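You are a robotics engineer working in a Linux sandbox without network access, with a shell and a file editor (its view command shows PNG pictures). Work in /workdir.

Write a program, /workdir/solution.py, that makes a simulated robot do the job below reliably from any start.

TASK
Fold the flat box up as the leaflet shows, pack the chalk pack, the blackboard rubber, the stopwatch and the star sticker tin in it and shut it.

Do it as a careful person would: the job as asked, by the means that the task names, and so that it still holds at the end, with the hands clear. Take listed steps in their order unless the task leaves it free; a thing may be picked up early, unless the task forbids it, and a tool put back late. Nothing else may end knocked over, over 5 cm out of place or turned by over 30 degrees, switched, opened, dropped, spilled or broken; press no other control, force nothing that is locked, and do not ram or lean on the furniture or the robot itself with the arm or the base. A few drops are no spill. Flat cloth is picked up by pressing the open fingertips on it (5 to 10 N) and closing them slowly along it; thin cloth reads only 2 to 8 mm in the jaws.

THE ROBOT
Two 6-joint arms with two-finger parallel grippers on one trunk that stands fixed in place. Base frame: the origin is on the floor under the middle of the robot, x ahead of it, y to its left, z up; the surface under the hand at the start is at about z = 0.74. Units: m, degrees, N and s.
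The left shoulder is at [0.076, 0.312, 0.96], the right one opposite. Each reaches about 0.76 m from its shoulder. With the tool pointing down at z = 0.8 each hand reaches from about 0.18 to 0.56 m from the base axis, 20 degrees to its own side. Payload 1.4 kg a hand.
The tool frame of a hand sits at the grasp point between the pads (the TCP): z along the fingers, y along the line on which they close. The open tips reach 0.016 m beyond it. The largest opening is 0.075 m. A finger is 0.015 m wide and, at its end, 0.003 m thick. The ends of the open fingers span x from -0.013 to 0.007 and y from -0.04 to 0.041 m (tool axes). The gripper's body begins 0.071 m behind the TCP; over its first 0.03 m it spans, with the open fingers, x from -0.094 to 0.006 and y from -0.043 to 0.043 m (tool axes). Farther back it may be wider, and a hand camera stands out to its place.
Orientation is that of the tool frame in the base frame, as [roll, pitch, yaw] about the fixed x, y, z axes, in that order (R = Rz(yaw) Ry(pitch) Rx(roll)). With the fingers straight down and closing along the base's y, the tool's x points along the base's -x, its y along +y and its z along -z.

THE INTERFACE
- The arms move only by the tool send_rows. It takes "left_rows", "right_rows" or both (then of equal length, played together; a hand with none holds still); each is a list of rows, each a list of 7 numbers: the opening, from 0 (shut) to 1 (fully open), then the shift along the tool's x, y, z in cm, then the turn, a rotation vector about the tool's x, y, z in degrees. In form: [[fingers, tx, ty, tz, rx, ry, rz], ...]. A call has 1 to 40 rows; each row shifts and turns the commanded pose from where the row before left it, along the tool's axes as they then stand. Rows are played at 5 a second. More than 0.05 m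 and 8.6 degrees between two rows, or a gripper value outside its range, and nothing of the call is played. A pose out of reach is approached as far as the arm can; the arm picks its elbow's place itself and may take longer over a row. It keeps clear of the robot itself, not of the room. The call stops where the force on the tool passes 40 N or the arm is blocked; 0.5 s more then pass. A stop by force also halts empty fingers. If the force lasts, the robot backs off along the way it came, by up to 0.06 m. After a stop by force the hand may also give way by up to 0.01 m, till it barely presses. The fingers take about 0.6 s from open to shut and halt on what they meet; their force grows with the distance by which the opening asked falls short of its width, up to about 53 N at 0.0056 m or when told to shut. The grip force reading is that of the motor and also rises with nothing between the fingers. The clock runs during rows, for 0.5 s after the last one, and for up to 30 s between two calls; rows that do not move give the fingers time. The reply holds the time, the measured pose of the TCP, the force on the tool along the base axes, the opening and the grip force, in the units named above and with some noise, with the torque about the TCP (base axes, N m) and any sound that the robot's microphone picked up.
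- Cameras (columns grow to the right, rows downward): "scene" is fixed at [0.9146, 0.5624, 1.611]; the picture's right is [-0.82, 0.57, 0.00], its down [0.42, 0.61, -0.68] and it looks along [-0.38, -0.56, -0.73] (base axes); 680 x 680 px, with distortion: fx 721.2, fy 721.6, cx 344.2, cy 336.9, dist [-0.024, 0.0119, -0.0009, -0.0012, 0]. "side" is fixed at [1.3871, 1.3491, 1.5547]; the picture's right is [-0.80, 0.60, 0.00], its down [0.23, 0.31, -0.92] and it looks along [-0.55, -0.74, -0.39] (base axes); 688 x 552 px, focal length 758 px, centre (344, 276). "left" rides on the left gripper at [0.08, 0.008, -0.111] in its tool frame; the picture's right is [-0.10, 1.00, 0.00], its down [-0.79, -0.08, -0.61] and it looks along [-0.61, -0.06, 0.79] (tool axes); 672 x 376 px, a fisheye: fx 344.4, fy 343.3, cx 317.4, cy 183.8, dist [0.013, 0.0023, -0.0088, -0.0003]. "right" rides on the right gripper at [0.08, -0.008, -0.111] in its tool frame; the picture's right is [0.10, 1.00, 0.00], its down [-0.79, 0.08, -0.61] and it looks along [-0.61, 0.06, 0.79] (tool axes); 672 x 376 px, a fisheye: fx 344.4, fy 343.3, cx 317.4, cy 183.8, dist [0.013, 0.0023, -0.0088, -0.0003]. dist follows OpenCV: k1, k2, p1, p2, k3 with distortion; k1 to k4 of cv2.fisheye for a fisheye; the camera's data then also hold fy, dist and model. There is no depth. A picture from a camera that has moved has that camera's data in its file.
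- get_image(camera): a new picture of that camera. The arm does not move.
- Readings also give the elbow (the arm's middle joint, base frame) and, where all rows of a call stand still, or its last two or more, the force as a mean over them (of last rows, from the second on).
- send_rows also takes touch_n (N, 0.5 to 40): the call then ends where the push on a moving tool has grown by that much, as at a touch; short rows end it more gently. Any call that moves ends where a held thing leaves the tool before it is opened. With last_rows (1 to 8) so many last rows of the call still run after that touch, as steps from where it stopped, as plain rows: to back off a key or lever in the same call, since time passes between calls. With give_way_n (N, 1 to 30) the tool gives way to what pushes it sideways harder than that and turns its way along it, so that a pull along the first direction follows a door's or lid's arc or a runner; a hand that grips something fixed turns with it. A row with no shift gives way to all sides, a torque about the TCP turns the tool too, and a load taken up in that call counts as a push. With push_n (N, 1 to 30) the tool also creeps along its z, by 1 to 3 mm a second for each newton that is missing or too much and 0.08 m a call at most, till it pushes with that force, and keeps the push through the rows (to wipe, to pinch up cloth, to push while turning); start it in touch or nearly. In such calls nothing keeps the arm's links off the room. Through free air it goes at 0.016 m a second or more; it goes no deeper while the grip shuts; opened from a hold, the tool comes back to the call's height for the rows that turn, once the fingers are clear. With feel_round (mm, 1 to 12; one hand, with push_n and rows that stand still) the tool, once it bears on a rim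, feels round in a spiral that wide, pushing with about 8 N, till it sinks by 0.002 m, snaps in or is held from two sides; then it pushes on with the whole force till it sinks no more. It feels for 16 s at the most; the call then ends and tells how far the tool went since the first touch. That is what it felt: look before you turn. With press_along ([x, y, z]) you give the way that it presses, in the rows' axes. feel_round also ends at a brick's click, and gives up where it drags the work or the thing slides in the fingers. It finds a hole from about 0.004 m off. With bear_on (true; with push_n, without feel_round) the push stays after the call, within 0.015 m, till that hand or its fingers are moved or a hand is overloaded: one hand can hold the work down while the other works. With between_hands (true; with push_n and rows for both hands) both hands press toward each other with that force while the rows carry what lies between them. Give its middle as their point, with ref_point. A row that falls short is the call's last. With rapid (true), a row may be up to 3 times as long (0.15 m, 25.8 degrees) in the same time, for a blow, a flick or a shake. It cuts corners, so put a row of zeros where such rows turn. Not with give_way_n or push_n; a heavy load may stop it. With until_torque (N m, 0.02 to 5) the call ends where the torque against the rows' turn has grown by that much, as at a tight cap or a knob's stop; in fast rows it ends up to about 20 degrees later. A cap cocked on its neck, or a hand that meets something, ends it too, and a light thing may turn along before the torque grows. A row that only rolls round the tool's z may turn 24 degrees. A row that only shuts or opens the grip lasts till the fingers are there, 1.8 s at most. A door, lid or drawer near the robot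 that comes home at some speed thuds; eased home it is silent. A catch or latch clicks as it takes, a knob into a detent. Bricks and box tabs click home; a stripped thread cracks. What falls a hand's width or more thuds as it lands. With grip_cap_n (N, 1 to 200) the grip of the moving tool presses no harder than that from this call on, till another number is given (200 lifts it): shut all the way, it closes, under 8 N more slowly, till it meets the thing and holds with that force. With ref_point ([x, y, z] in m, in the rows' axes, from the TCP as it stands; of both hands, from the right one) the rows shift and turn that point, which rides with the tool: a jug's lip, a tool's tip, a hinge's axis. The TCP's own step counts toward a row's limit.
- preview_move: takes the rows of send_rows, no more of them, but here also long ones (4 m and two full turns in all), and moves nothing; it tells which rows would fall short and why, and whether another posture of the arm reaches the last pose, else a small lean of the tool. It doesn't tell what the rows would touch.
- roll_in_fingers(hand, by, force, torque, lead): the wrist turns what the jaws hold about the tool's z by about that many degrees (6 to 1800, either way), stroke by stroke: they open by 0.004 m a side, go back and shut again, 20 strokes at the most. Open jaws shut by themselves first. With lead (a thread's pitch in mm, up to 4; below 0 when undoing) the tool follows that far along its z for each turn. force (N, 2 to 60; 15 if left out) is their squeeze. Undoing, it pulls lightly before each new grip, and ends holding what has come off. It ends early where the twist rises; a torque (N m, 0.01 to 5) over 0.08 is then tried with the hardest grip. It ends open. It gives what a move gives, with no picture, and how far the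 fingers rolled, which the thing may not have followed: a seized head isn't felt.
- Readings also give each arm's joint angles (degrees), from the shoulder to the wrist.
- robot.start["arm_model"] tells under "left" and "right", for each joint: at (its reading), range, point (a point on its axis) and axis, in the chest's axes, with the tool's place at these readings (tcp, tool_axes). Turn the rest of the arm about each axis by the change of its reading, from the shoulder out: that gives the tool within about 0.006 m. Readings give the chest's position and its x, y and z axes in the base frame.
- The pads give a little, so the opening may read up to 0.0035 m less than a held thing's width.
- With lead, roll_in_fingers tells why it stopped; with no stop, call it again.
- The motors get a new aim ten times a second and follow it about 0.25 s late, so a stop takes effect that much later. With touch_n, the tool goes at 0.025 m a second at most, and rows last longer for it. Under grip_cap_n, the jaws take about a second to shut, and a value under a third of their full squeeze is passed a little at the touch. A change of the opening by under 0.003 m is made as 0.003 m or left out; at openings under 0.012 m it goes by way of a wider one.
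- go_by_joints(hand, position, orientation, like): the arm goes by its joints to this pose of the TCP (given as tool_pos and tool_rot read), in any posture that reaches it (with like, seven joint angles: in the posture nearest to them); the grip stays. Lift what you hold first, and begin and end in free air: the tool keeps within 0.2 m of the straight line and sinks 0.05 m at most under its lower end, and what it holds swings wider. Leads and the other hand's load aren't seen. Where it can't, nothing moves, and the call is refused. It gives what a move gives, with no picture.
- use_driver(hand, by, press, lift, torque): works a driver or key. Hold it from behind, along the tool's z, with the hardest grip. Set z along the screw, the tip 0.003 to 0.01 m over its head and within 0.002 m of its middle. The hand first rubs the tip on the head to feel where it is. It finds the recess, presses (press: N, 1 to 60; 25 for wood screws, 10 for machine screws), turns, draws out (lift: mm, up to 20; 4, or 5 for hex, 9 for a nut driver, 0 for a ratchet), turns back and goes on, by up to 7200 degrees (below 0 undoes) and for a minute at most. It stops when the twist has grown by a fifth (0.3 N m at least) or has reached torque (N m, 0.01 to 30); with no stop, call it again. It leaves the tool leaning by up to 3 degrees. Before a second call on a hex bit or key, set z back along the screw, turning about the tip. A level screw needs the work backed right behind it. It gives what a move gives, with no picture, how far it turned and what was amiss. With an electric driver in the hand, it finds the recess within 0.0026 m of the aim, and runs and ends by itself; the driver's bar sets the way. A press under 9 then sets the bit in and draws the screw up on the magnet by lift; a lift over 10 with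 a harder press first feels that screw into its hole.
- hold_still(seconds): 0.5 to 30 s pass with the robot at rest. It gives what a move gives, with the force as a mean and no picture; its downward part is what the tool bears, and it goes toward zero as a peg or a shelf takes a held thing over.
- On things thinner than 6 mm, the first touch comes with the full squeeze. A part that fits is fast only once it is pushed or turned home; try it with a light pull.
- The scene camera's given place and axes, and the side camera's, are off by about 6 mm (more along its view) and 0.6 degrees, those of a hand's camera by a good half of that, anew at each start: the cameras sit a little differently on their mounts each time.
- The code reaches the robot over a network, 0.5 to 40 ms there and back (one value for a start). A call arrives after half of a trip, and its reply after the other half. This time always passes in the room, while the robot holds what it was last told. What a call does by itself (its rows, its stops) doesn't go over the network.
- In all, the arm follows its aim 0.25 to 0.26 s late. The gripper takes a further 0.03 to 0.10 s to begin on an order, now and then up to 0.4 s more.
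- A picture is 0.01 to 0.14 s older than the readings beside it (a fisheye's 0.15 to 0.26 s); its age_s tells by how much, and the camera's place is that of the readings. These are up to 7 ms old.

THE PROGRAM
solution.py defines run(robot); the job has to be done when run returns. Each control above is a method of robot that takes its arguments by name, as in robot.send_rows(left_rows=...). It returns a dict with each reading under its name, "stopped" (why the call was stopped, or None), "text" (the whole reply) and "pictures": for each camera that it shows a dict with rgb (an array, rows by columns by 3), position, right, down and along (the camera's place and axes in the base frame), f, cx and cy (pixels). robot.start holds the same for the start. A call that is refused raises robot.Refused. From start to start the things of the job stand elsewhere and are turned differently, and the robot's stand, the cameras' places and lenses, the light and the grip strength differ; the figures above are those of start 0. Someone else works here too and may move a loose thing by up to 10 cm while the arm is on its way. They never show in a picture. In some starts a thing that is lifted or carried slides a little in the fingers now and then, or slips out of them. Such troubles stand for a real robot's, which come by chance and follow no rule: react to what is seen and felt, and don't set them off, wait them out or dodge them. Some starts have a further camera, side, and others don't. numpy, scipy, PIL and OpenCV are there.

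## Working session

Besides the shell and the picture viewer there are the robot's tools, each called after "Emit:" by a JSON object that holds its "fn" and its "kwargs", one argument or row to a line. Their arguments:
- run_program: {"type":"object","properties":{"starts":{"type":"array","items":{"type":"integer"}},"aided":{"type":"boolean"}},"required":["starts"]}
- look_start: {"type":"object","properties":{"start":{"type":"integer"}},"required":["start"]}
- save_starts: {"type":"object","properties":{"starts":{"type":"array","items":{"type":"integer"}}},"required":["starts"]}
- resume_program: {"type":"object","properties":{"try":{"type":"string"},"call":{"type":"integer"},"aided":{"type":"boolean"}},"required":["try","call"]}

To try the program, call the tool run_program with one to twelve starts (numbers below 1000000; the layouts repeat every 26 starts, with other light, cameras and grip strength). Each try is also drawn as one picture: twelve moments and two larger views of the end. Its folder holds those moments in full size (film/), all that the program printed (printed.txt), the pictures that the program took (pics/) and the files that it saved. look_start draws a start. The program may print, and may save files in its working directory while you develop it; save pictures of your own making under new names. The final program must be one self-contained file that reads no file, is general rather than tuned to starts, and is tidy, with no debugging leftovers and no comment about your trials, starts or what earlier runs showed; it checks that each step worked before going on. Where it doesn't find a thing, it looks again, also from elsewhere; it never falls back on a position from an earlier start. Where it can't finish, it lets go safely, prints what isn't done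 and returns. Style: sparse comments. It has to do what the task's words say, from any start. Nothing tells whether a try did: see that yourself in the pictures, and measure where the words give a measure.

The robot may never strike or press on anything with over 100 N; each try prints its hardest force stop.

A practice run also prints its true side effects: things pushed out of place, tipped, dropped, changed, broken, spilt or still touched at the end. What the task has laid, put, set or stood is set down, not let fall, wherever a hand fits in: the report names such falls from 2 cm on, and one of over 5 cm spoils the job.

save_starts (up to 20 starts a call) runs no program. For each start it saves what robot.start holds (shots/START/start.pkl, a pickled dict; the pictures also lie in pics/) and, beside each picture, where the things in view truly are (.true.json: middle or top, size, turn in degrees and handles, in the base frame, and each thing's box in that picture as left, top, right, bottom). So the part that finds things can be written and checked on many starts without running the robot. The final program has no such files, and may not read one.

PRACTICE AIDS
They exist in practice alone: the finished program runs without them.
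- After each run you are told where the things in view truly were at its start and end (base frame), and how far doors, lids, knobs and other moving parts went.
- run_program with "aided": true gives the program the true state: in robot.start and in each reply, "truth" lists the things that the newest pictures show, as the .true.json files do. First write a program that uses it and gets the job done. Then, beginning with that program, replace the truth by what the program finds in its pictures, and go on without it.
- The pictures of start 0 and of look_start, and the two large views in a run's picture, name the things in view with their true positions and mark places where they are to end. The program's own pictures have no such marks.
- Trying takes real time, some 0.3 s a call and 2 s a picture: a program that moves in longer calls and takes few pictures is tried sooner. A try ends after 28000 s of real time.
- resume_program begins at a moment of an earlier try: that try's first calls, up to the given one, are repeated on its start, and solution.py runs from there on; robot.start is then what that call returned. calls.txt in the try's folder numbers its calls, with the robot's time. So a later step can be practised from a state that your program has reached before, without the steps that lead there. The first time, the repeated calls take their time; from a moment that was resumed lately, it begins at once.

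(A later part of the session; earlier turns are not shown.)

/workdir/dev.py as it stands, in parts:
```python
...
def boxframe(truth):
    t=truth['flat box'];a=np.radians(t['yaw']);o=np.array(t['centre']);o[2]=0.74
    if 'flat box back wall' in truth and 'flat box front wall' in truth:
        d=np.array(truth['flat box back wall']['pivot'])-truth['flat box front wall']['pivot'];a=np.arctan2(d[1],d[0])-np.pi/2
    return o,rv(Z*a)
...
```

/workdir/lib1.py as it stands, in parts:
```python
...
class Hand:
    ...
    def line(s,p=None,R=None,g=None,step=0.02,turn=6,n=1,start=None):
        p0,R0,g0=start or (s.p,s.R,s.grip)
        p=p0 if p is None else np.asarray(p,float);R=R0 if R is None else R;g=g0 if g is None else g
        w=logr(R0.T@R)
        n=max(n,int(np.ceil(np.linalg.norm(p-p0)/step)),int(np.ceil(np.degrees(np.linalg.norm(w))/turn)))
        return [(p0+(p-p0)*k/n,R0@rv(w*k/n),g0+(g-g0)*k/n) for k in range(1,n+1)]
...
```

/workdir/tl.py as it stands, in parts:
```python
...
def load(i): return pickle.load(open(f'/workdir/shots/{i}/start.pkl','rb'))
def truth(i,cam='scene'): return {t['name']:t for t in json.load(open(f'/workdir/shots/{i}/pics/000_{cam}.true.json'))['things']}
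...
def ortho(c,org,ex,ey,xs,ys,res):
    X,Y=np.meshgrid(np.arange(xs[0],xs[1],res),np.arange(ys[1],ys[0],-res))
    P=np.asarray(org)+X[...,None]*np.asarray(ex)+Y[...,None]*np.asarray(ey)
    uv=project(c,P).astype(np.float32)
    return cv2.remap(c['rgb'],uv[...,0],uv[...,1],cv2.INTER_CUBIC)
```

```bash
cd /workdir; cat tl.py fit0.py cal0.py
```

```text
import pickle,numpy as np,cv2,json
from PIL import Image
def load(i): return pickle.load(open(f'/workdir/shots/{i}/start.pkl','rb'))
def truth(i,cam='scene'): return {t['name']:t for t in json.load(open(f'/workdir/shots/{i}/pics/000_{cam}.true.json'))['things']}
def project(c,P):
    P=np.asarray(P,float); d=P-np.asarray(c['position'])
    x=d@np.asarray(c['right']);y=d@np.asarray(c['down']);z=d@np.asarray(c['along'])
    m=c.get('model')
    if m=='fisheye':
        r=np.hypot(x,y)+1e-12; th=np.arctan2(r,z); k=c['dist']
        td=th*(1+k[0]*th**2+k[1]*th**4+k[2]*th**6+k[3]*th**8)
        u=x/r*td;v=y/r*td
    else:
        u=x/z;v=y/z
        if m=='radial':
            k1,k2,p1,p2,k3=c['dist'];r2=u*u+v*v;g=1+k1*r2+k2*r2**2+k3*r2**3
            u,v=u*g+2*p1*u*v+p2*(r2+2*u*u),v*g+p1*(r2+2*v*v)+2*p2*u*v
    return np.stack([c['cx']+c['f']*u,c['cy']+c.get('fy',c['f'])*v],-1)
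def ortho(c,org,ex,ey,xs,ys,res):
    X,Y=np.meshgrid(np.arange(xs[0],xs[1],res),np.arange(ys[1],ys[0],-res))
    P=np.asarray(org)+X[...,None]*np.asarray(ex)+Y[...,None]*np.asarray(ey)
    uv=project(c,P).astype(np.float32)
    return cv2.remap(c['rgb'],uv[...,0],uv[...,1],cv2.INTER_CUBIC)
from tl import *
from dev import *
from scipy import ndimage as ni
from scipy.optimize import least_squares
def mir(L): return L+[((-a[0],a[1]),(-b[0],b[1]),w) for a,b,w in L]
LINES=mir([((101.5,-78),(101.5,78),2.2),((108,83.2),(147,83.2),2.2),((108,-83.2),(147,-83.2),2.2),((97.5,145),(97.5,285),2.2),
  ((103.7,90),(103.7,132),1.2),((103.7,-90),(103.7,-132),1.2),((42,-79.5),(72,-79.5),1.8),
  ((0,86.5),(95,86.5),2.2),((0,136.1),(92,136.1),2.2),((0,298.5),(88,298.5),2.2),((0,-86.5),(32,-86.5),2.2),((80,-86.5),(97,-86.5),2.2),((0,-139),(92,-139),4.0)])
def samples(lines,step=10):
    P=[];T=[];W=[];I=[]
    for i,(a,b,w) in enumerate(lines):
        a=np.array(a,float);b=np.array(b,float);n=max(1,int(round(np.linalg.norm(b-a)/step)))
        for k in range(n): P.append(a+(b-a)*(k+.5)/n);T.append(unit(b-a));W.append(w);I.append(i)
    P=np.c_[P,np.full(len(P),2.8)]/1000;T=np.c_[T,np.zeros(len(P))]
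    return P,T,np.cross(T,Z),np.array(W),np.array(I)
def moved(c,d,about=None):
    R=rv(d[3:]);c=dict(c);p=np.asarray(c['position']);a=p if about is None else about
    c['position']=a+R@(p-a)+d[:3]
    for k in('right','down','along'): c[k]=R@np.asarray(c[k])
    return c
def prep(c):
    rgb=c['rgb'].astype(np.float32);g=rgb.mean(2);s=cv2.GaussianBlur(rgb,(0,0),1.5)
    warm=(s[...,0]>1.12*s[...,2])&(s.mean(2)>45)
    bad=cv2.morphologyEx((~warm).astype(np.uint8),cv2.MORPH_OPEN,np.ones((11,11),np.uint8))
    bad=cv2.dilate(bad,np.ones((9,9),np.uint8))
    L=np.log(np.maximum(g,0.0)+8);L[bad>0]=np.nan
    return L
def look(L,uv):
    return ni.map_coordinates(L,[uv[...,1],uv[...,0]],order=1,cval=np.nan)
def coarse(c,L,o,B,rng=40):
    X,Y=np.meshgrid(np.arange(-200,200),np.arange(-220,360))
    P=o+(X[...,None]*B[:,0]+Y[...,None]*B[:,1]+2.8*Z)/1000
    im=look(L,project(c,P)).astype(np.float32);ok=np.isfinite(im);im[~ok]=0
    w=lambda a,sx,sy: cv2.GaussianBlur(a,(0,0),sigmaX=sx,sigmaY=sy)
    okf=ok.astype(np.float32);m=lambda sx,sy:w(im,sx,sy)/(w(okf,sx,sy)+1e-6)
    Rx=np.clip(m(7,5)-m(2.5,5),-.02,.04)*ok;Ry=np.clip(m(5,7)-m(5,2.5),-.02,.04)*ok
    S,T,N,W,_=samples(LINES,4);vert=np.abs(T[:,1])>.5;best=(-1,)
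    for sc in (0.94,0.97,1,1.03,1.06):
      for a in np.radians(np.arange(-8,8.1,1.)):
        Q=(S[:,:2]*1000*sc)@rv(Z*a)[:2,:2].T
        acc=np.zeros((2*rng+1,2*rng+1),np.float32);RX=np.pad(Rx,100);RY=np.pad(Ry,100)
        for (x,y),v in zip(np.round(Q).astype(int)+[300,320],vert): acc+=(RX if v else RY)[y-rng:y+rng+1,x-rng:x+rng+1]
        j=np.unravel_index(acc.argmax(),acc.shape)
        if acc[j]>best[0]: best=(acc[j],a,sc,j[1]-rng,j[0]-rng)
    _,a,sc,dx,dy=best
    Q=(S*[sc,sc,1])@rv(Z*a).T+np.array([dx,dy,0])/1000
    uv=project(c,o+Q@B.T);ok=np.isfinite(look(L,uv))
    r=least_squares(lambda d:np.r_[(project(moved(c,d),o+S[ok]@B.T)-uv[ok]).ravel()*.1,d[:3]/.01,d[3:]/.06],np.zeros(6),x_scale=.01)
    return moved(c,r.x)
def measure(c,L,o,B,rng):
    S,T,N,W,I=samples(LINES)
    ds=np.arange(-rng-12,rng+12.1,.5)/1000;ts=np.linspace(-4,4,9)/1000
    P=S[:,None,None]+N[:,None,None]*ds[None,:,None,None]+T[:,None,None]*ts[None,None,:,None]
    prof=look(L,project(c,o+P@B.T)).mean(2);out=[]
    for i in range(len(S)):
        x=np.arange(-24,25)*.5;w=W[i];k=np.exp(-x*x/(2*w*w));k2=np.exp(-x*x/(2*(2*w)**2));k=k2/k2.sum()-k/k.sum()
        r=np.convolve(prof[i],k,'valid')
        if np.isfinite(r).mean()<.7: continue
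        r=np.nan_to_num(r);j=r.argmax()
        if 0<j<len(r)-1 and r[j]>0.006:
            d=(j+.5*(r[j-1]-r[j+1])/(r[j-1]-2*r[j]+r[j+1]))*.5-rng
            out.append((i,d,r[j]))
    i,d,s=np.array(out).T;i=i.astype(int)
    Pw=o+S[i]@B.T;uv=project(c,Pw+(N[i]*d[:,None]/1000)@B.T)
    t=project(c,Pw+T[i]@B.T*.001)-project(c,Pw);n=np.c_[-t[:,1],t[:,0]];n/=np.linalg.norm(n,axis=1)[:,None]
    g=((project(c,Pw+N[i]@B.T*.001)-project(c,Pw))*n).sum(1)
    return dict(S=S[i],uv=uv,n=n,g=g,I=I[i],d=d,w=1/np.hypot(.3*np.abs(g),.4))
def fitpic(c0,o,B):
    L=prep(c0);c=coarse(c0,L,o,B)
    for rng in (10,6,4,3):
        m=measure(c,L,o,B,rng)
        f=lambda d:np.r_[((project(moved(c,d),o+m['S']@B.T)-m['uv'])*m['n']).sum(1)*m['w'],d[:3]/.01,d[3:]/.05]
        r=least_squares(f,np.zeros(6),x_scale=.01,loss='cauchy',f_scale=rng/2)
        c=moved(c,r.x)
    return c,measure(c,L,o,B,3)
def camR(c): return np.column_stack([c['right'],c['down'],c['along']])
if __name__=='__main__':
    log=pickle.load(open('runs/006_start14/log.pkl','rb'));res=[]
    for k,e in enumerate(log):
        if k<10: continue
        o,B=boxframe(truth(14))
        c,m=fitpic(e['pic'],o,B);c0=e['pic']
        dR=camR(c)@camR(c0).T
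        s=''
        if e['cam']!='scene':
            p=np.array(e['read'][e['cam']+'_tool_pos']);tcp=c['position']+dR@(p-c0['position'])
            s=str(np.round(1000*(tcp-p),1))
        print(k,e['cam'],len(m['d']),'%.2f'%np.median(np.abs(m['d'])),np.round(1000*(c['position']-c0['position']),1),np.round(np.degrees(logr(dR)),1),s,e['truth'].get('flat box',{}).get('centre'))
        res.append((e,c,m))
    pickle.dump(res,open('fit14.pkl','wb'))
    for i,l in enumerate(LINES):
        d=np.concatenate([m['d'][m['I']==i] for _,_,m in res]);print(i,l,len(d),'%.2f'%np.median(d))
from a2 import *
res=pickle.load(open('fit14.pkl','rb'));s=load(14)
log=pickle.load(open('runs/006_start14/log.pkl','rb'))
o,B=boxframe(truth(14))
def grav(k,q):
    p,R,P,A=k.chain(q)
    pts=[(1,(P[1]+P[2])/2,1.3),(2,(P[2]+P[3])/2,1.0),(3,(P[3]+P[4])/2,.45),(4,(P[4]+P[5])/2,.4),(5,p+R@[-.04,0,-.09],.8)]
    return np.array([sum(np.cross(c-P[j],-9.81*m*Z)@A[j] for l,c,m in pts if l>=j) for j in range(6)])
out={}
for name in('right','left'):
    k=Kin(s,name);D=[]
    for e,c,m in res:
        if e['cam']!=name or len(m['d'])<65: continue
        r=e['read'];p=np.array(r[name+'_tool_pos']);R=rpy(r[name+'_tool_rot']);c0=e['pic']
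        q,_=k.ik(p,R,np.radians(r[name+'_joint angles'])[JOINTS])
        oo=o+(np.array([0,-.0007,0.0003]) if e['truth'].get('flat box',{}).get('centre',[0,0,0])[2]>.7415 else 0)
        D.append(dict(q=q,p=p,R=R,tc=R.T@(c0['position']-p),Rc=R.T@camR(c0),m=m,c=c,o=oo,g=grav(k,q)))
    c=s['pictures'][name] if name=='right' else log[0]['pic'];r=s if name=='right' else log[0]['read']
    p=np.array(r[name+'_tool_pos']);R=rpy(r[name+'_tool_rot'])
    tips=[tip(c,project(c,p+R@[.006,sg*.0385,.012])) for sg in(-1,1)];print(tips)
    def cam(x,d):
        p,R,_,_=k.chain(d['q']+x[:6]+x[12:18]*d['g']);c=dict(d['c']);c['position']=p+R@(d['tc']+x[6:9]);M=R@rv(x[9:12])@d['Rc']
        c['right'],c['down'],c['along']=M.T
        return c,p,R
    def ft(x):
        c,p,R=cam(x,D[0]);return np.concatenate([project(c,p+R@[.007,sg*.0385,.0115])-u for sg,u in zip((-1,1),tips)])/.5
    f=lambda x:np.concatenate([((project(cam(x,d)[0],d['o']+d['m']['S']@B.T)-d['m']['uv'])*d['m']['n']).sum(1)*d['m']['w']*.2 for d in D]+[ft(x),x[:6]/.03,x[6:9]/.004,x[9:12]/.006,x[12:18]/[1e-4,.001,.002,.01,.03,.01]])
    r=least_squares(f,np.zeros(18),x_scale=.01,loss='soft_l1',f_scale=1);x=r.x
    print(name,'cost %.1f'%r.cost,'dq',np.round(np.degrees(x[:6]),2),'cam',np.round(x[6:9]*1000,1),np.round(np.degrees(x[9:12]),2),'sag',np.round(np.degrees(x[12:18]),2),ft(x).round(1))
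    out[name]=x
pickle.dump(out,open('cal14.pkl','wb'))
```

```bash
cd /workdir && cat lay.py show.py mock.py a2.py | head -120; ls shots/0 shots/0/pics v | head -60
```

```text
import sys
from tl import *
from core import *
exec(open('plan.py').read())
def outline(im,box,px,col):
    for k,(_,_,_,(x0,x1,y0,y1)) in PANELS.items():
        P=box.point([(x0,y0,0),(x1,y0,0),(x1,y1,0),(x0,y1,0)],k);cv2.polylines(im,[px(P)],True,col,1)
ims=[]
res=.0042
for i in range(26):
    c=load(i)['pictures']['scene']
    im=ortho(c,[0,0,.74],[0,-1,0],[1,0,0],(-.62,.64),(0,.95),res)[...,::-1].copy()
    px=lambda P:np.round(np.c_[(-P[:,1]+.62)/res,(.95-P[:,0])/res]).astype(np.int32)
    outline(im,Box([.383,-.155,.74],-132),px,(255,255,0))
    cv2.line(im,*map(tuple,px(np.array([[.164,-.35,0],[.164,.35,0]]))),(0,0,255))
    cv2.putText(im,str(i),(3,14),0,.5,(0,255,255),2);ims.append(im)
ims+=[0*ims[0]]*4
cv2.imwrite('v/a.png',np.vstack([np.hstack(ims[i:i+5]) for i in range(0,30,5)]))
import sys,pickle,glob,cv2,numpy as np
run=sorted(glob.glob('runs/*'))[-1] if len(sys.argv)<2 or sys.argv[1]=='-' else glob.glob(f'runs/{sys.argv[1]}*')[0]
fs=sorted(glob.glob(run+'/film/*.png'));idx=[int(a) for a in sys.argv[2:]] or range(len(fs))
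ims=[]
for i in idx:
    im=cv2.imread(fs[i])[40:340,170:490].copy();cv2.putText(im,fs[i].split('/')[-1][:-4],(3,14),0,.45,(0,255,255),1);ims.append(im)
n=3 if len(ims)>4 else 2
while len(ims)%n: ims.append(0*ims[0])
cv2.imwrite('v/a.png',np.vstack([np.hstack(ims[i:i+n]) for i in range(0,len(ims),n)]));print([f.split('/')[-1] for f in fs])
import sys,runpy,pickle,numpy as np,os,json,glob
from tl import load,truth
from core import *
import core
def rpy(a): return Rotation.from_euler('xyz',a,degrees=True).as_matrix()
class Mock:
    class Refused(Exception): pass
    def __init__(s,n,pose=None):
        s.start=load(n);t={}
        for c in('side','left','right','scene'): t.update(truth(n,c))
        if pose:
            t['flat box']['centre']=[pose[0],pose[1],.741];t['flat box']['yaw']=pose[2];t.pop('flat box back wall',0)
        s.start['truth']=list(t.values());s.st={}
        for h in('left','right'): s.st[h]=[np.array(s.start[h+'_tool_pos']),rpy(s.start[h+'_tool_rot']),1]
        s.t=0
    def reply(s):
        r=dict(s.start);r['time_s']=s.t
        for h,(p,R,g) in s.st.items():
            r[h+'_tool_pos']=p.tolist();r[h+'_tool_rot']=Rotation.from_matrix(R).as_euler('xyz',degrees=True).tolist();r[h+'_grip_width']=g*.075
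        return r
    def chk(s,h,seq):
        m=[inverse(1 if h=='left' else -1,p,R) for p,R in seq];i=np.argmin([x[1] for x in m])
        if m[i][1]<0: print('  REACH',h,'row',i,'/',len(m),seq[i][0].round(3),np.degrees(m[i][0]).round(),m[i][1].round())
    def send_rows(s,**kw):
        for h in s.st:
            seq=[]
            for row in kw.get(h+'_rows',[]):
                p,R,g=s.st[h];row=np.array(row)
                assert np.linalg.norm(row[1:4])<=5 and np.linalg.norm(row[4:])<=8.6,row
                p=p+R@row[1:4]/100;R=R@spin(np.radians(row[4:]));s.st[h]=[p,R,row[0]];seq.append((p,R))
            if seq: s.chk(h,seq);n=len(seq)
        s.t+=.2*n+.5
        return s.reply()
    def go_by_joints(s,hand,position,orientation,**kw):
        s.st[hand][:2]=np.array(position),rpy(orientation);s.chk(hand,[s.st[hand][:2]]);return s.reply()
    def hold_still(s,seconds): s.t+=seconds;return s.reply()
    def preview_move(s,**kw): return dict(text='',stopped=None)
    def get_image(s,camera): return dict(pictures=s.start['pictures'],truth=s.start['truth'])
if __name__=='__main__':
    import builtins;pr=builtins.print
    m=Mock(int(sys.argv[1]),list(map(float,sys.argv[2:])));g=runpy.run_path('solution.py');f=g['run'];os.makedirs('/tmp/mock',exist_ok=True);os.chdir('/tmp/mock')
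    if 'Dev' in g:
        def st(s,tag='',*a): pr(tag,end='; ')
        g['Dev'].st=st
    f(m);print('MOCK END',m.t)
from fit0 import *
np.set_printoptions(suppress=True,linewidth=150)
def tip(c,uv):
    x0,y0=int(uv[0])-30,int(uv[1])-32
    im=cv2.GaussianBlur(c['rgb'][y0:y0+70,x0:x0+60,0].astype(np.float32),(0,0),.7)
    bg=np.median(im[:8]);dk=np.percentile(im[-10:],10)
    if bg<2*dk or im[:8].min()<.7*bg: return None
    up=cv2.resize(im,None,fx=4,fy=4,interpolation=cv2.INTER_CUBIC)
    n,lab=cv2.connectedComponents((up<(bg+dk)/2).astype(np.uint8));j=np.bincount(lab[-4:].ravel(),minlength=n);j[0]=0
    ys,xs=np.nonzero(lab==j.argmax());top=ys.min();sel=ys<top+8
    if np.ptp(xs[sel])>44: return None
    return np.array([x0+(xs[sel].mean()+.5)/4-.5,y0+top/4-.5])
if __name__=='__main__':
  acc={}
  for i in range(26):
    s=load(i)
    for n in('left','right'):
        c=s['pictures'][n];p=np.array(s[n+'_tool_pos']);R=rpy(s[n+'_tool_rot'])
        if i<3: print(n,np.round(R.T@(c['position']-p)*1000,1),np.round(R.T@c['along'],3),c['f'],c['cx'],c['cy'])
        out=[]
        for sg in(-1,1):
            uv=tip(c,project(c,p+R@[.006,sg*.0385,.012]))
            if uv is None: break
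            out.append(uv)
        else:
            r=least_squares(lambda x:np.concatenate([project(c,p+R@[x[0],x[1]+sg*.0385,x[2]])-u for sg,u in zip((-1,1),out)]),[.006,0,.012],x_scale=.01)
            acc.setdefault(n,[]).append(np.r_[r.x*1000,np.abs(r.fun).max()])
  for n,v in acc.items(): v=np.array(v);print(n,len(v),np.median(v,0).round(1),v.mean(0).round(1),v.std(0).round(1))
shots/0:
pics
start.pkl

shots/0/pics:
000_left.json
000_left.png
000_left.true.json
000_right.json
000_right.png
000_right.true.json
000_scene.json
000_scene.png
000_scene.true.json
000_side.json
000_side.png
000_side.true.json

v:
a.png
b.png
sheet0.png
sheet1.png
sheet2.png
sheet3.png
sheet4.png
```

View /workdir/shots/14/pics/000_scene.png

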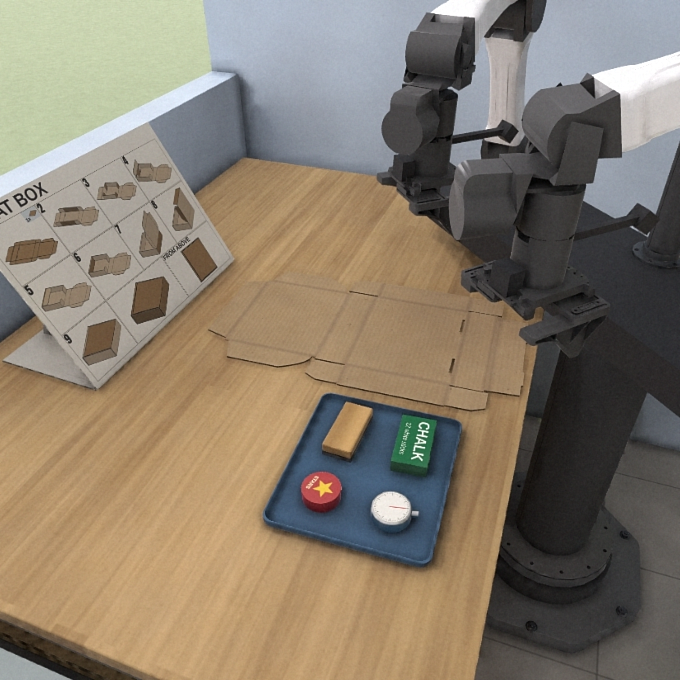

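```bash
cd /workdir
python lay.py && python -c "
from tl import *
for i in range(26):
    s=load(i);c=s['pictures']['scene'];print(i,np.round(c['position'],2),round(c['f']),c['rgb'].shape[:2],'side' in s['pictures'],np.round(s['left_tool_pos'],2),np.round(s['right_tool_pos'],2))
"
```

```text
0 [0.91 0.56 1.61] 721 (680, 680) True [0.25 0.48 0.97] [ 0.31 -0.12  0.95]
1 [0.66 0.81 1.86] 884 (680, 680) True [0.37 0.45 0.95] [ 0.31 -0.25  1.03]
2 [0.89 0.53 1.48] 621 (680, 680) True [0.31 0.11 0.98] [ 0.36 -0.17  0.95]
3 [0.79 0.62 1.53] 687 (680, 680) True [0.33 0.22 0.95] [ 0.31 -0.12  0.95]
4 [0.49 0.82 1.95] 884 (680, 680) True [0.28 0.18 1.01] [ 0.27 -0.04  0.95]
5 [0.88 0.48 1.42] 599 (680, 680) True [0.36 0.16 0.95] [ 0.3  -0.13  1.  ]
6 [-0.02  0.4   1.73] 640 (680, 680) True [0.26 0.47 0.99] [ 0.32 -0.11  0.95]
7 [0.83 1.02 1.65] 884 (680, 680) True [0.25 0.48 0.98] [ 0.32 -0.09  0.95]
8 [0.54 1.27 1.98] 884 (680, 680) True [0.32 0.23 0.99] [ 0.32 -0.11  0.95]
9 [0.7  0.77 1.44] 635 (680, 680) True [0.35 0.49 0.95] [ 0.29 -0.17  1.02]
10 [ 1.23 -0.25  1.54] 712 (680, 680) True [0.33 0.52 0.95] [ 0.35 -0.17  0.95]
11 [0.12 0.52 1.64] 575 (680, 680) True [0.26 0.47 0.98] [ 0.3  -0.14  1.  ]
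12 [0.67 0.71 1.56] 852 (680, 680) True [0.26 0.47 0.99] [ 0.25 -0.1   1.01]
13 [0.61 0.72 1.38] 624 (680, 680) True [0.34 0.19 0.97] [ 0.32 -0.1   0.95]
14 [0.81 0.59 1.37] 613 (680, 680) True [0.35 0.17 0.95] [ 0.32 -0.11  0.95]
15 [0.76 0.58 1.43] 799 (680, 680) True [0.25 0.12 1.02] [ 0.38 -0.22  0.95]
16 [0.9  0.68 1.88] 884 (680, 680) True [0.35 0.19 0.95] [ 0.32 -0.08  0.95]
17 [0.81 0.54 1.49] 701 (680, 680) True [0.31 0.13 0.95] [ 0.3  -0.16  0.97]
18 [1.16 1.04 1.67] 837 (680, 680) True [0.16 0.54 1.02] [0.27 0.03 0.98]
19 [0.8  1.06 1.61] 884 (680, 680) True [0.37 0.21 0.95] [ 0.27 -0.05  0.95]
20 [0.87 0.56 1.49] 743 (680, 680) True [0.29 0.42 0.99] [ 0.34 -0.21  0.95]
21 [0.74 0.85 1.48] 634 (680, 680) True [0.3  0.56 0.95] [ 0.31 -0.12  0.95]
22 [ 0.01 -0.68  1.39] 505 (680, 680) True [0.3  0.15 0.99] [ 0.31 -0.13  1.  ]
23 [0.87 0.56 1.44] 662 (680, 680) True [0.34 0.19 0.95] [ 0.32 -0.1   0.95]
24 [ 0.98 -0.41  1.66] 622 (680, 680) True [0.33 0.52 0.95] [ 0.32 -0.11  0.95]
25 [0.63 0.72 1.81] 884 (680, 680) True [0.36 0.16 0.95] [ 0.31 -0.13  0.97]
```

View /workdir/v/a.png

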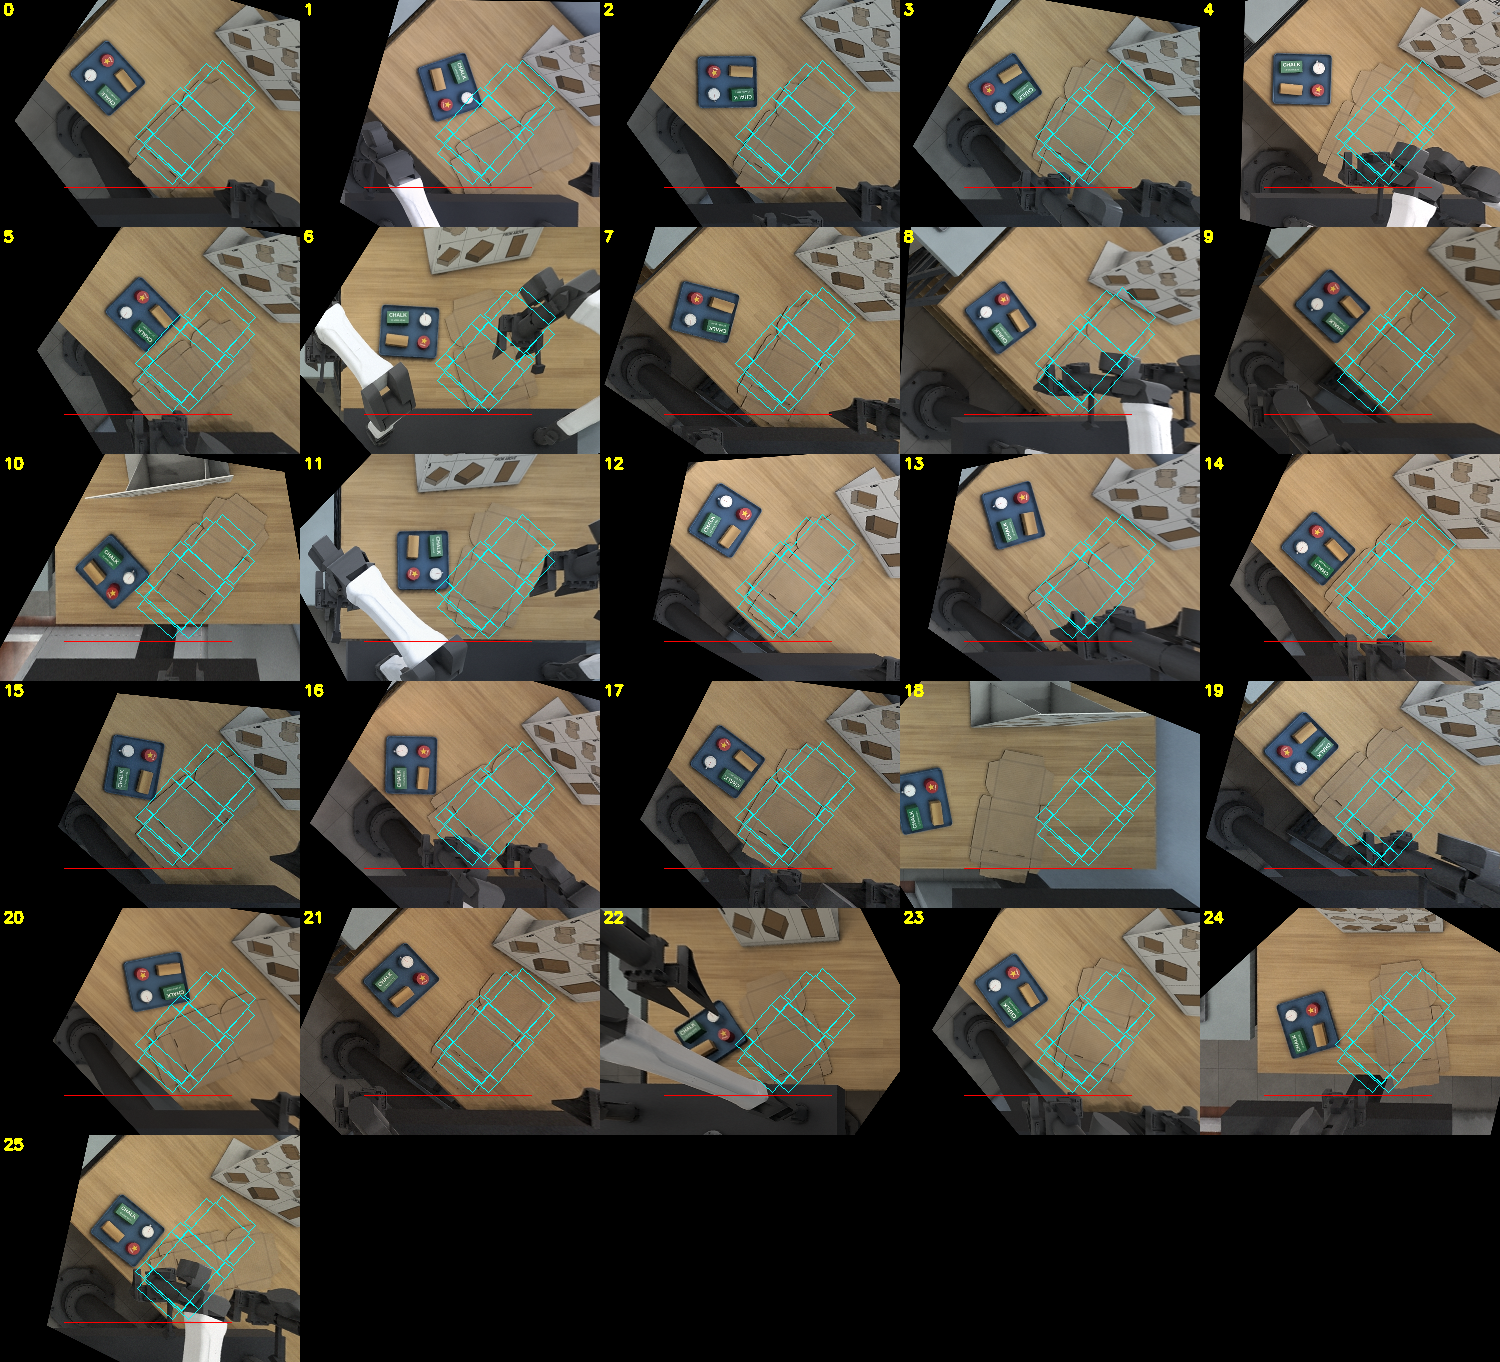

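```bash
cd /workdir && cat > mos.py <<'E'
from fit0 import *
res=pickle.load(open('fit14.pkl','rb'));o,B=boxframe(truth(14))
acc=[]
for e,c,m in res:
    if e['cam']=='scene' or len(m['d'])<65: continue
    im=ortho(c,o+.0028*Z,B[:,1],-B[:,0],(-.215,.355),(-.17,.17),.0004).astype(np.float32)
    bad=(im[...,0]<1.15*im[...,2])|(im.mean(2)<20)
    bad=cv2.dilate(cv2.morphologyEx(bad.astype(np.uint8),cv2.MORPH_OPEN,np.ones((15,15),np.uint8)),np.ones((15,15),np.uint8))>0
    im/=np.median(im[~bad])/120;im[bad]=np.nan;acc.append(im)
im=np.nan_to_num(np.nanmedian(acc,0));im=np.clip((im-120)*1.7+130,0,255).astype(np.uint8)[...,::-1].copy()
for y in range(-200,351,50): cv2.putText(im,str(y),(int((y+215)/.4)-10,12),0,.4,(0,0,255));cv2.line(im,(int((y+215)/.4),14),(int((y+215)/.4),30),(0,0,255))
for x in range(-150,151,50): cv2.putText(im,str(x),(2,int((x+170)/.4)+4),0,.4,(0,0,255));cv2.line(im,(32,int((x+170)/.4)),(46,int((x+170)/.4)),(0,0,255))
cv2.imwrite('v/a.png',im);np.save('v/mos.npy',im)
for i in range(26):
    t={}
    for c in('side','left','right','scene'):
        try: t.update(truth(i,c))
        except: pass
    if i%5==0: print(i,[(k[:9],v.get('size')) for k,v in t.items() if not k.startswith('flat box ')])
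E
python mos.py 2>&1 | grep -v Warn
```

```text
0 [('flat box', [0.203, 0.173, 0.003]), ('chalk pac', [0.088, 0.048, 0.02]), ('blackboar', [0.09, 0.042, 0.021]), ('stopwatch', [0.05, 0.058, 0.018]), ('star stic', [0.05, 0.05, 0.019])]
5 [('flat box', [0.203, 0.173, 0.003]), ('chalk pac', [0.088, 0.048, 0.02]), ('blackboar', [0.09, 0.042, 0.021]), ('stopwatch', [0.05, 0.058, 0.018]), ('star stic', [0.05, 0.05, 0.019])]
10 [('flat box', [0.203, 0.173, 0.003]), ('chalk pac', [0.088, 0.048, 0.02]), ('blackboar', [0.09, 0.042, 0.021]), ('stopwatch', [0.05, 0.058, 0.018]), ('star stic', [0.05, 0.05, 0.019])]
15 [('flat box', [0.203, 0.173, 0.003]), ('chalk pac', [0.088, 0.048, 0.02]), ('blackboar', [0.09, 0.042, 0.021]), ('stopwatch', [0.05, 0.058, 0.018]), ('star stic', [0.05, 0.05, 0.019])]
20 [('flat box', [0.203, 0.173, 0.003]), ('chalk pac', [0.088, 0.048, 0.02]), ('blackboar', [0.09, 0.042, 0.021]), ('stopwatch', [0.05, 0.058, 0.018]), ('star stic', [0.05, 0.05, 0.019])]
25 [('flat box', [0.203, 0.173, 0.003]), ('chalk pac', [0.088, 0.048, 0.02]), ('blackboar', [0.09, 0.042, 0.021]), ('stopwatch', [0.05, 0.058, 0.018]), ('star stic', [0.05, 0.05, 0.019]), ('desk thin', [0.24, 0.21, 0.012])]
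```

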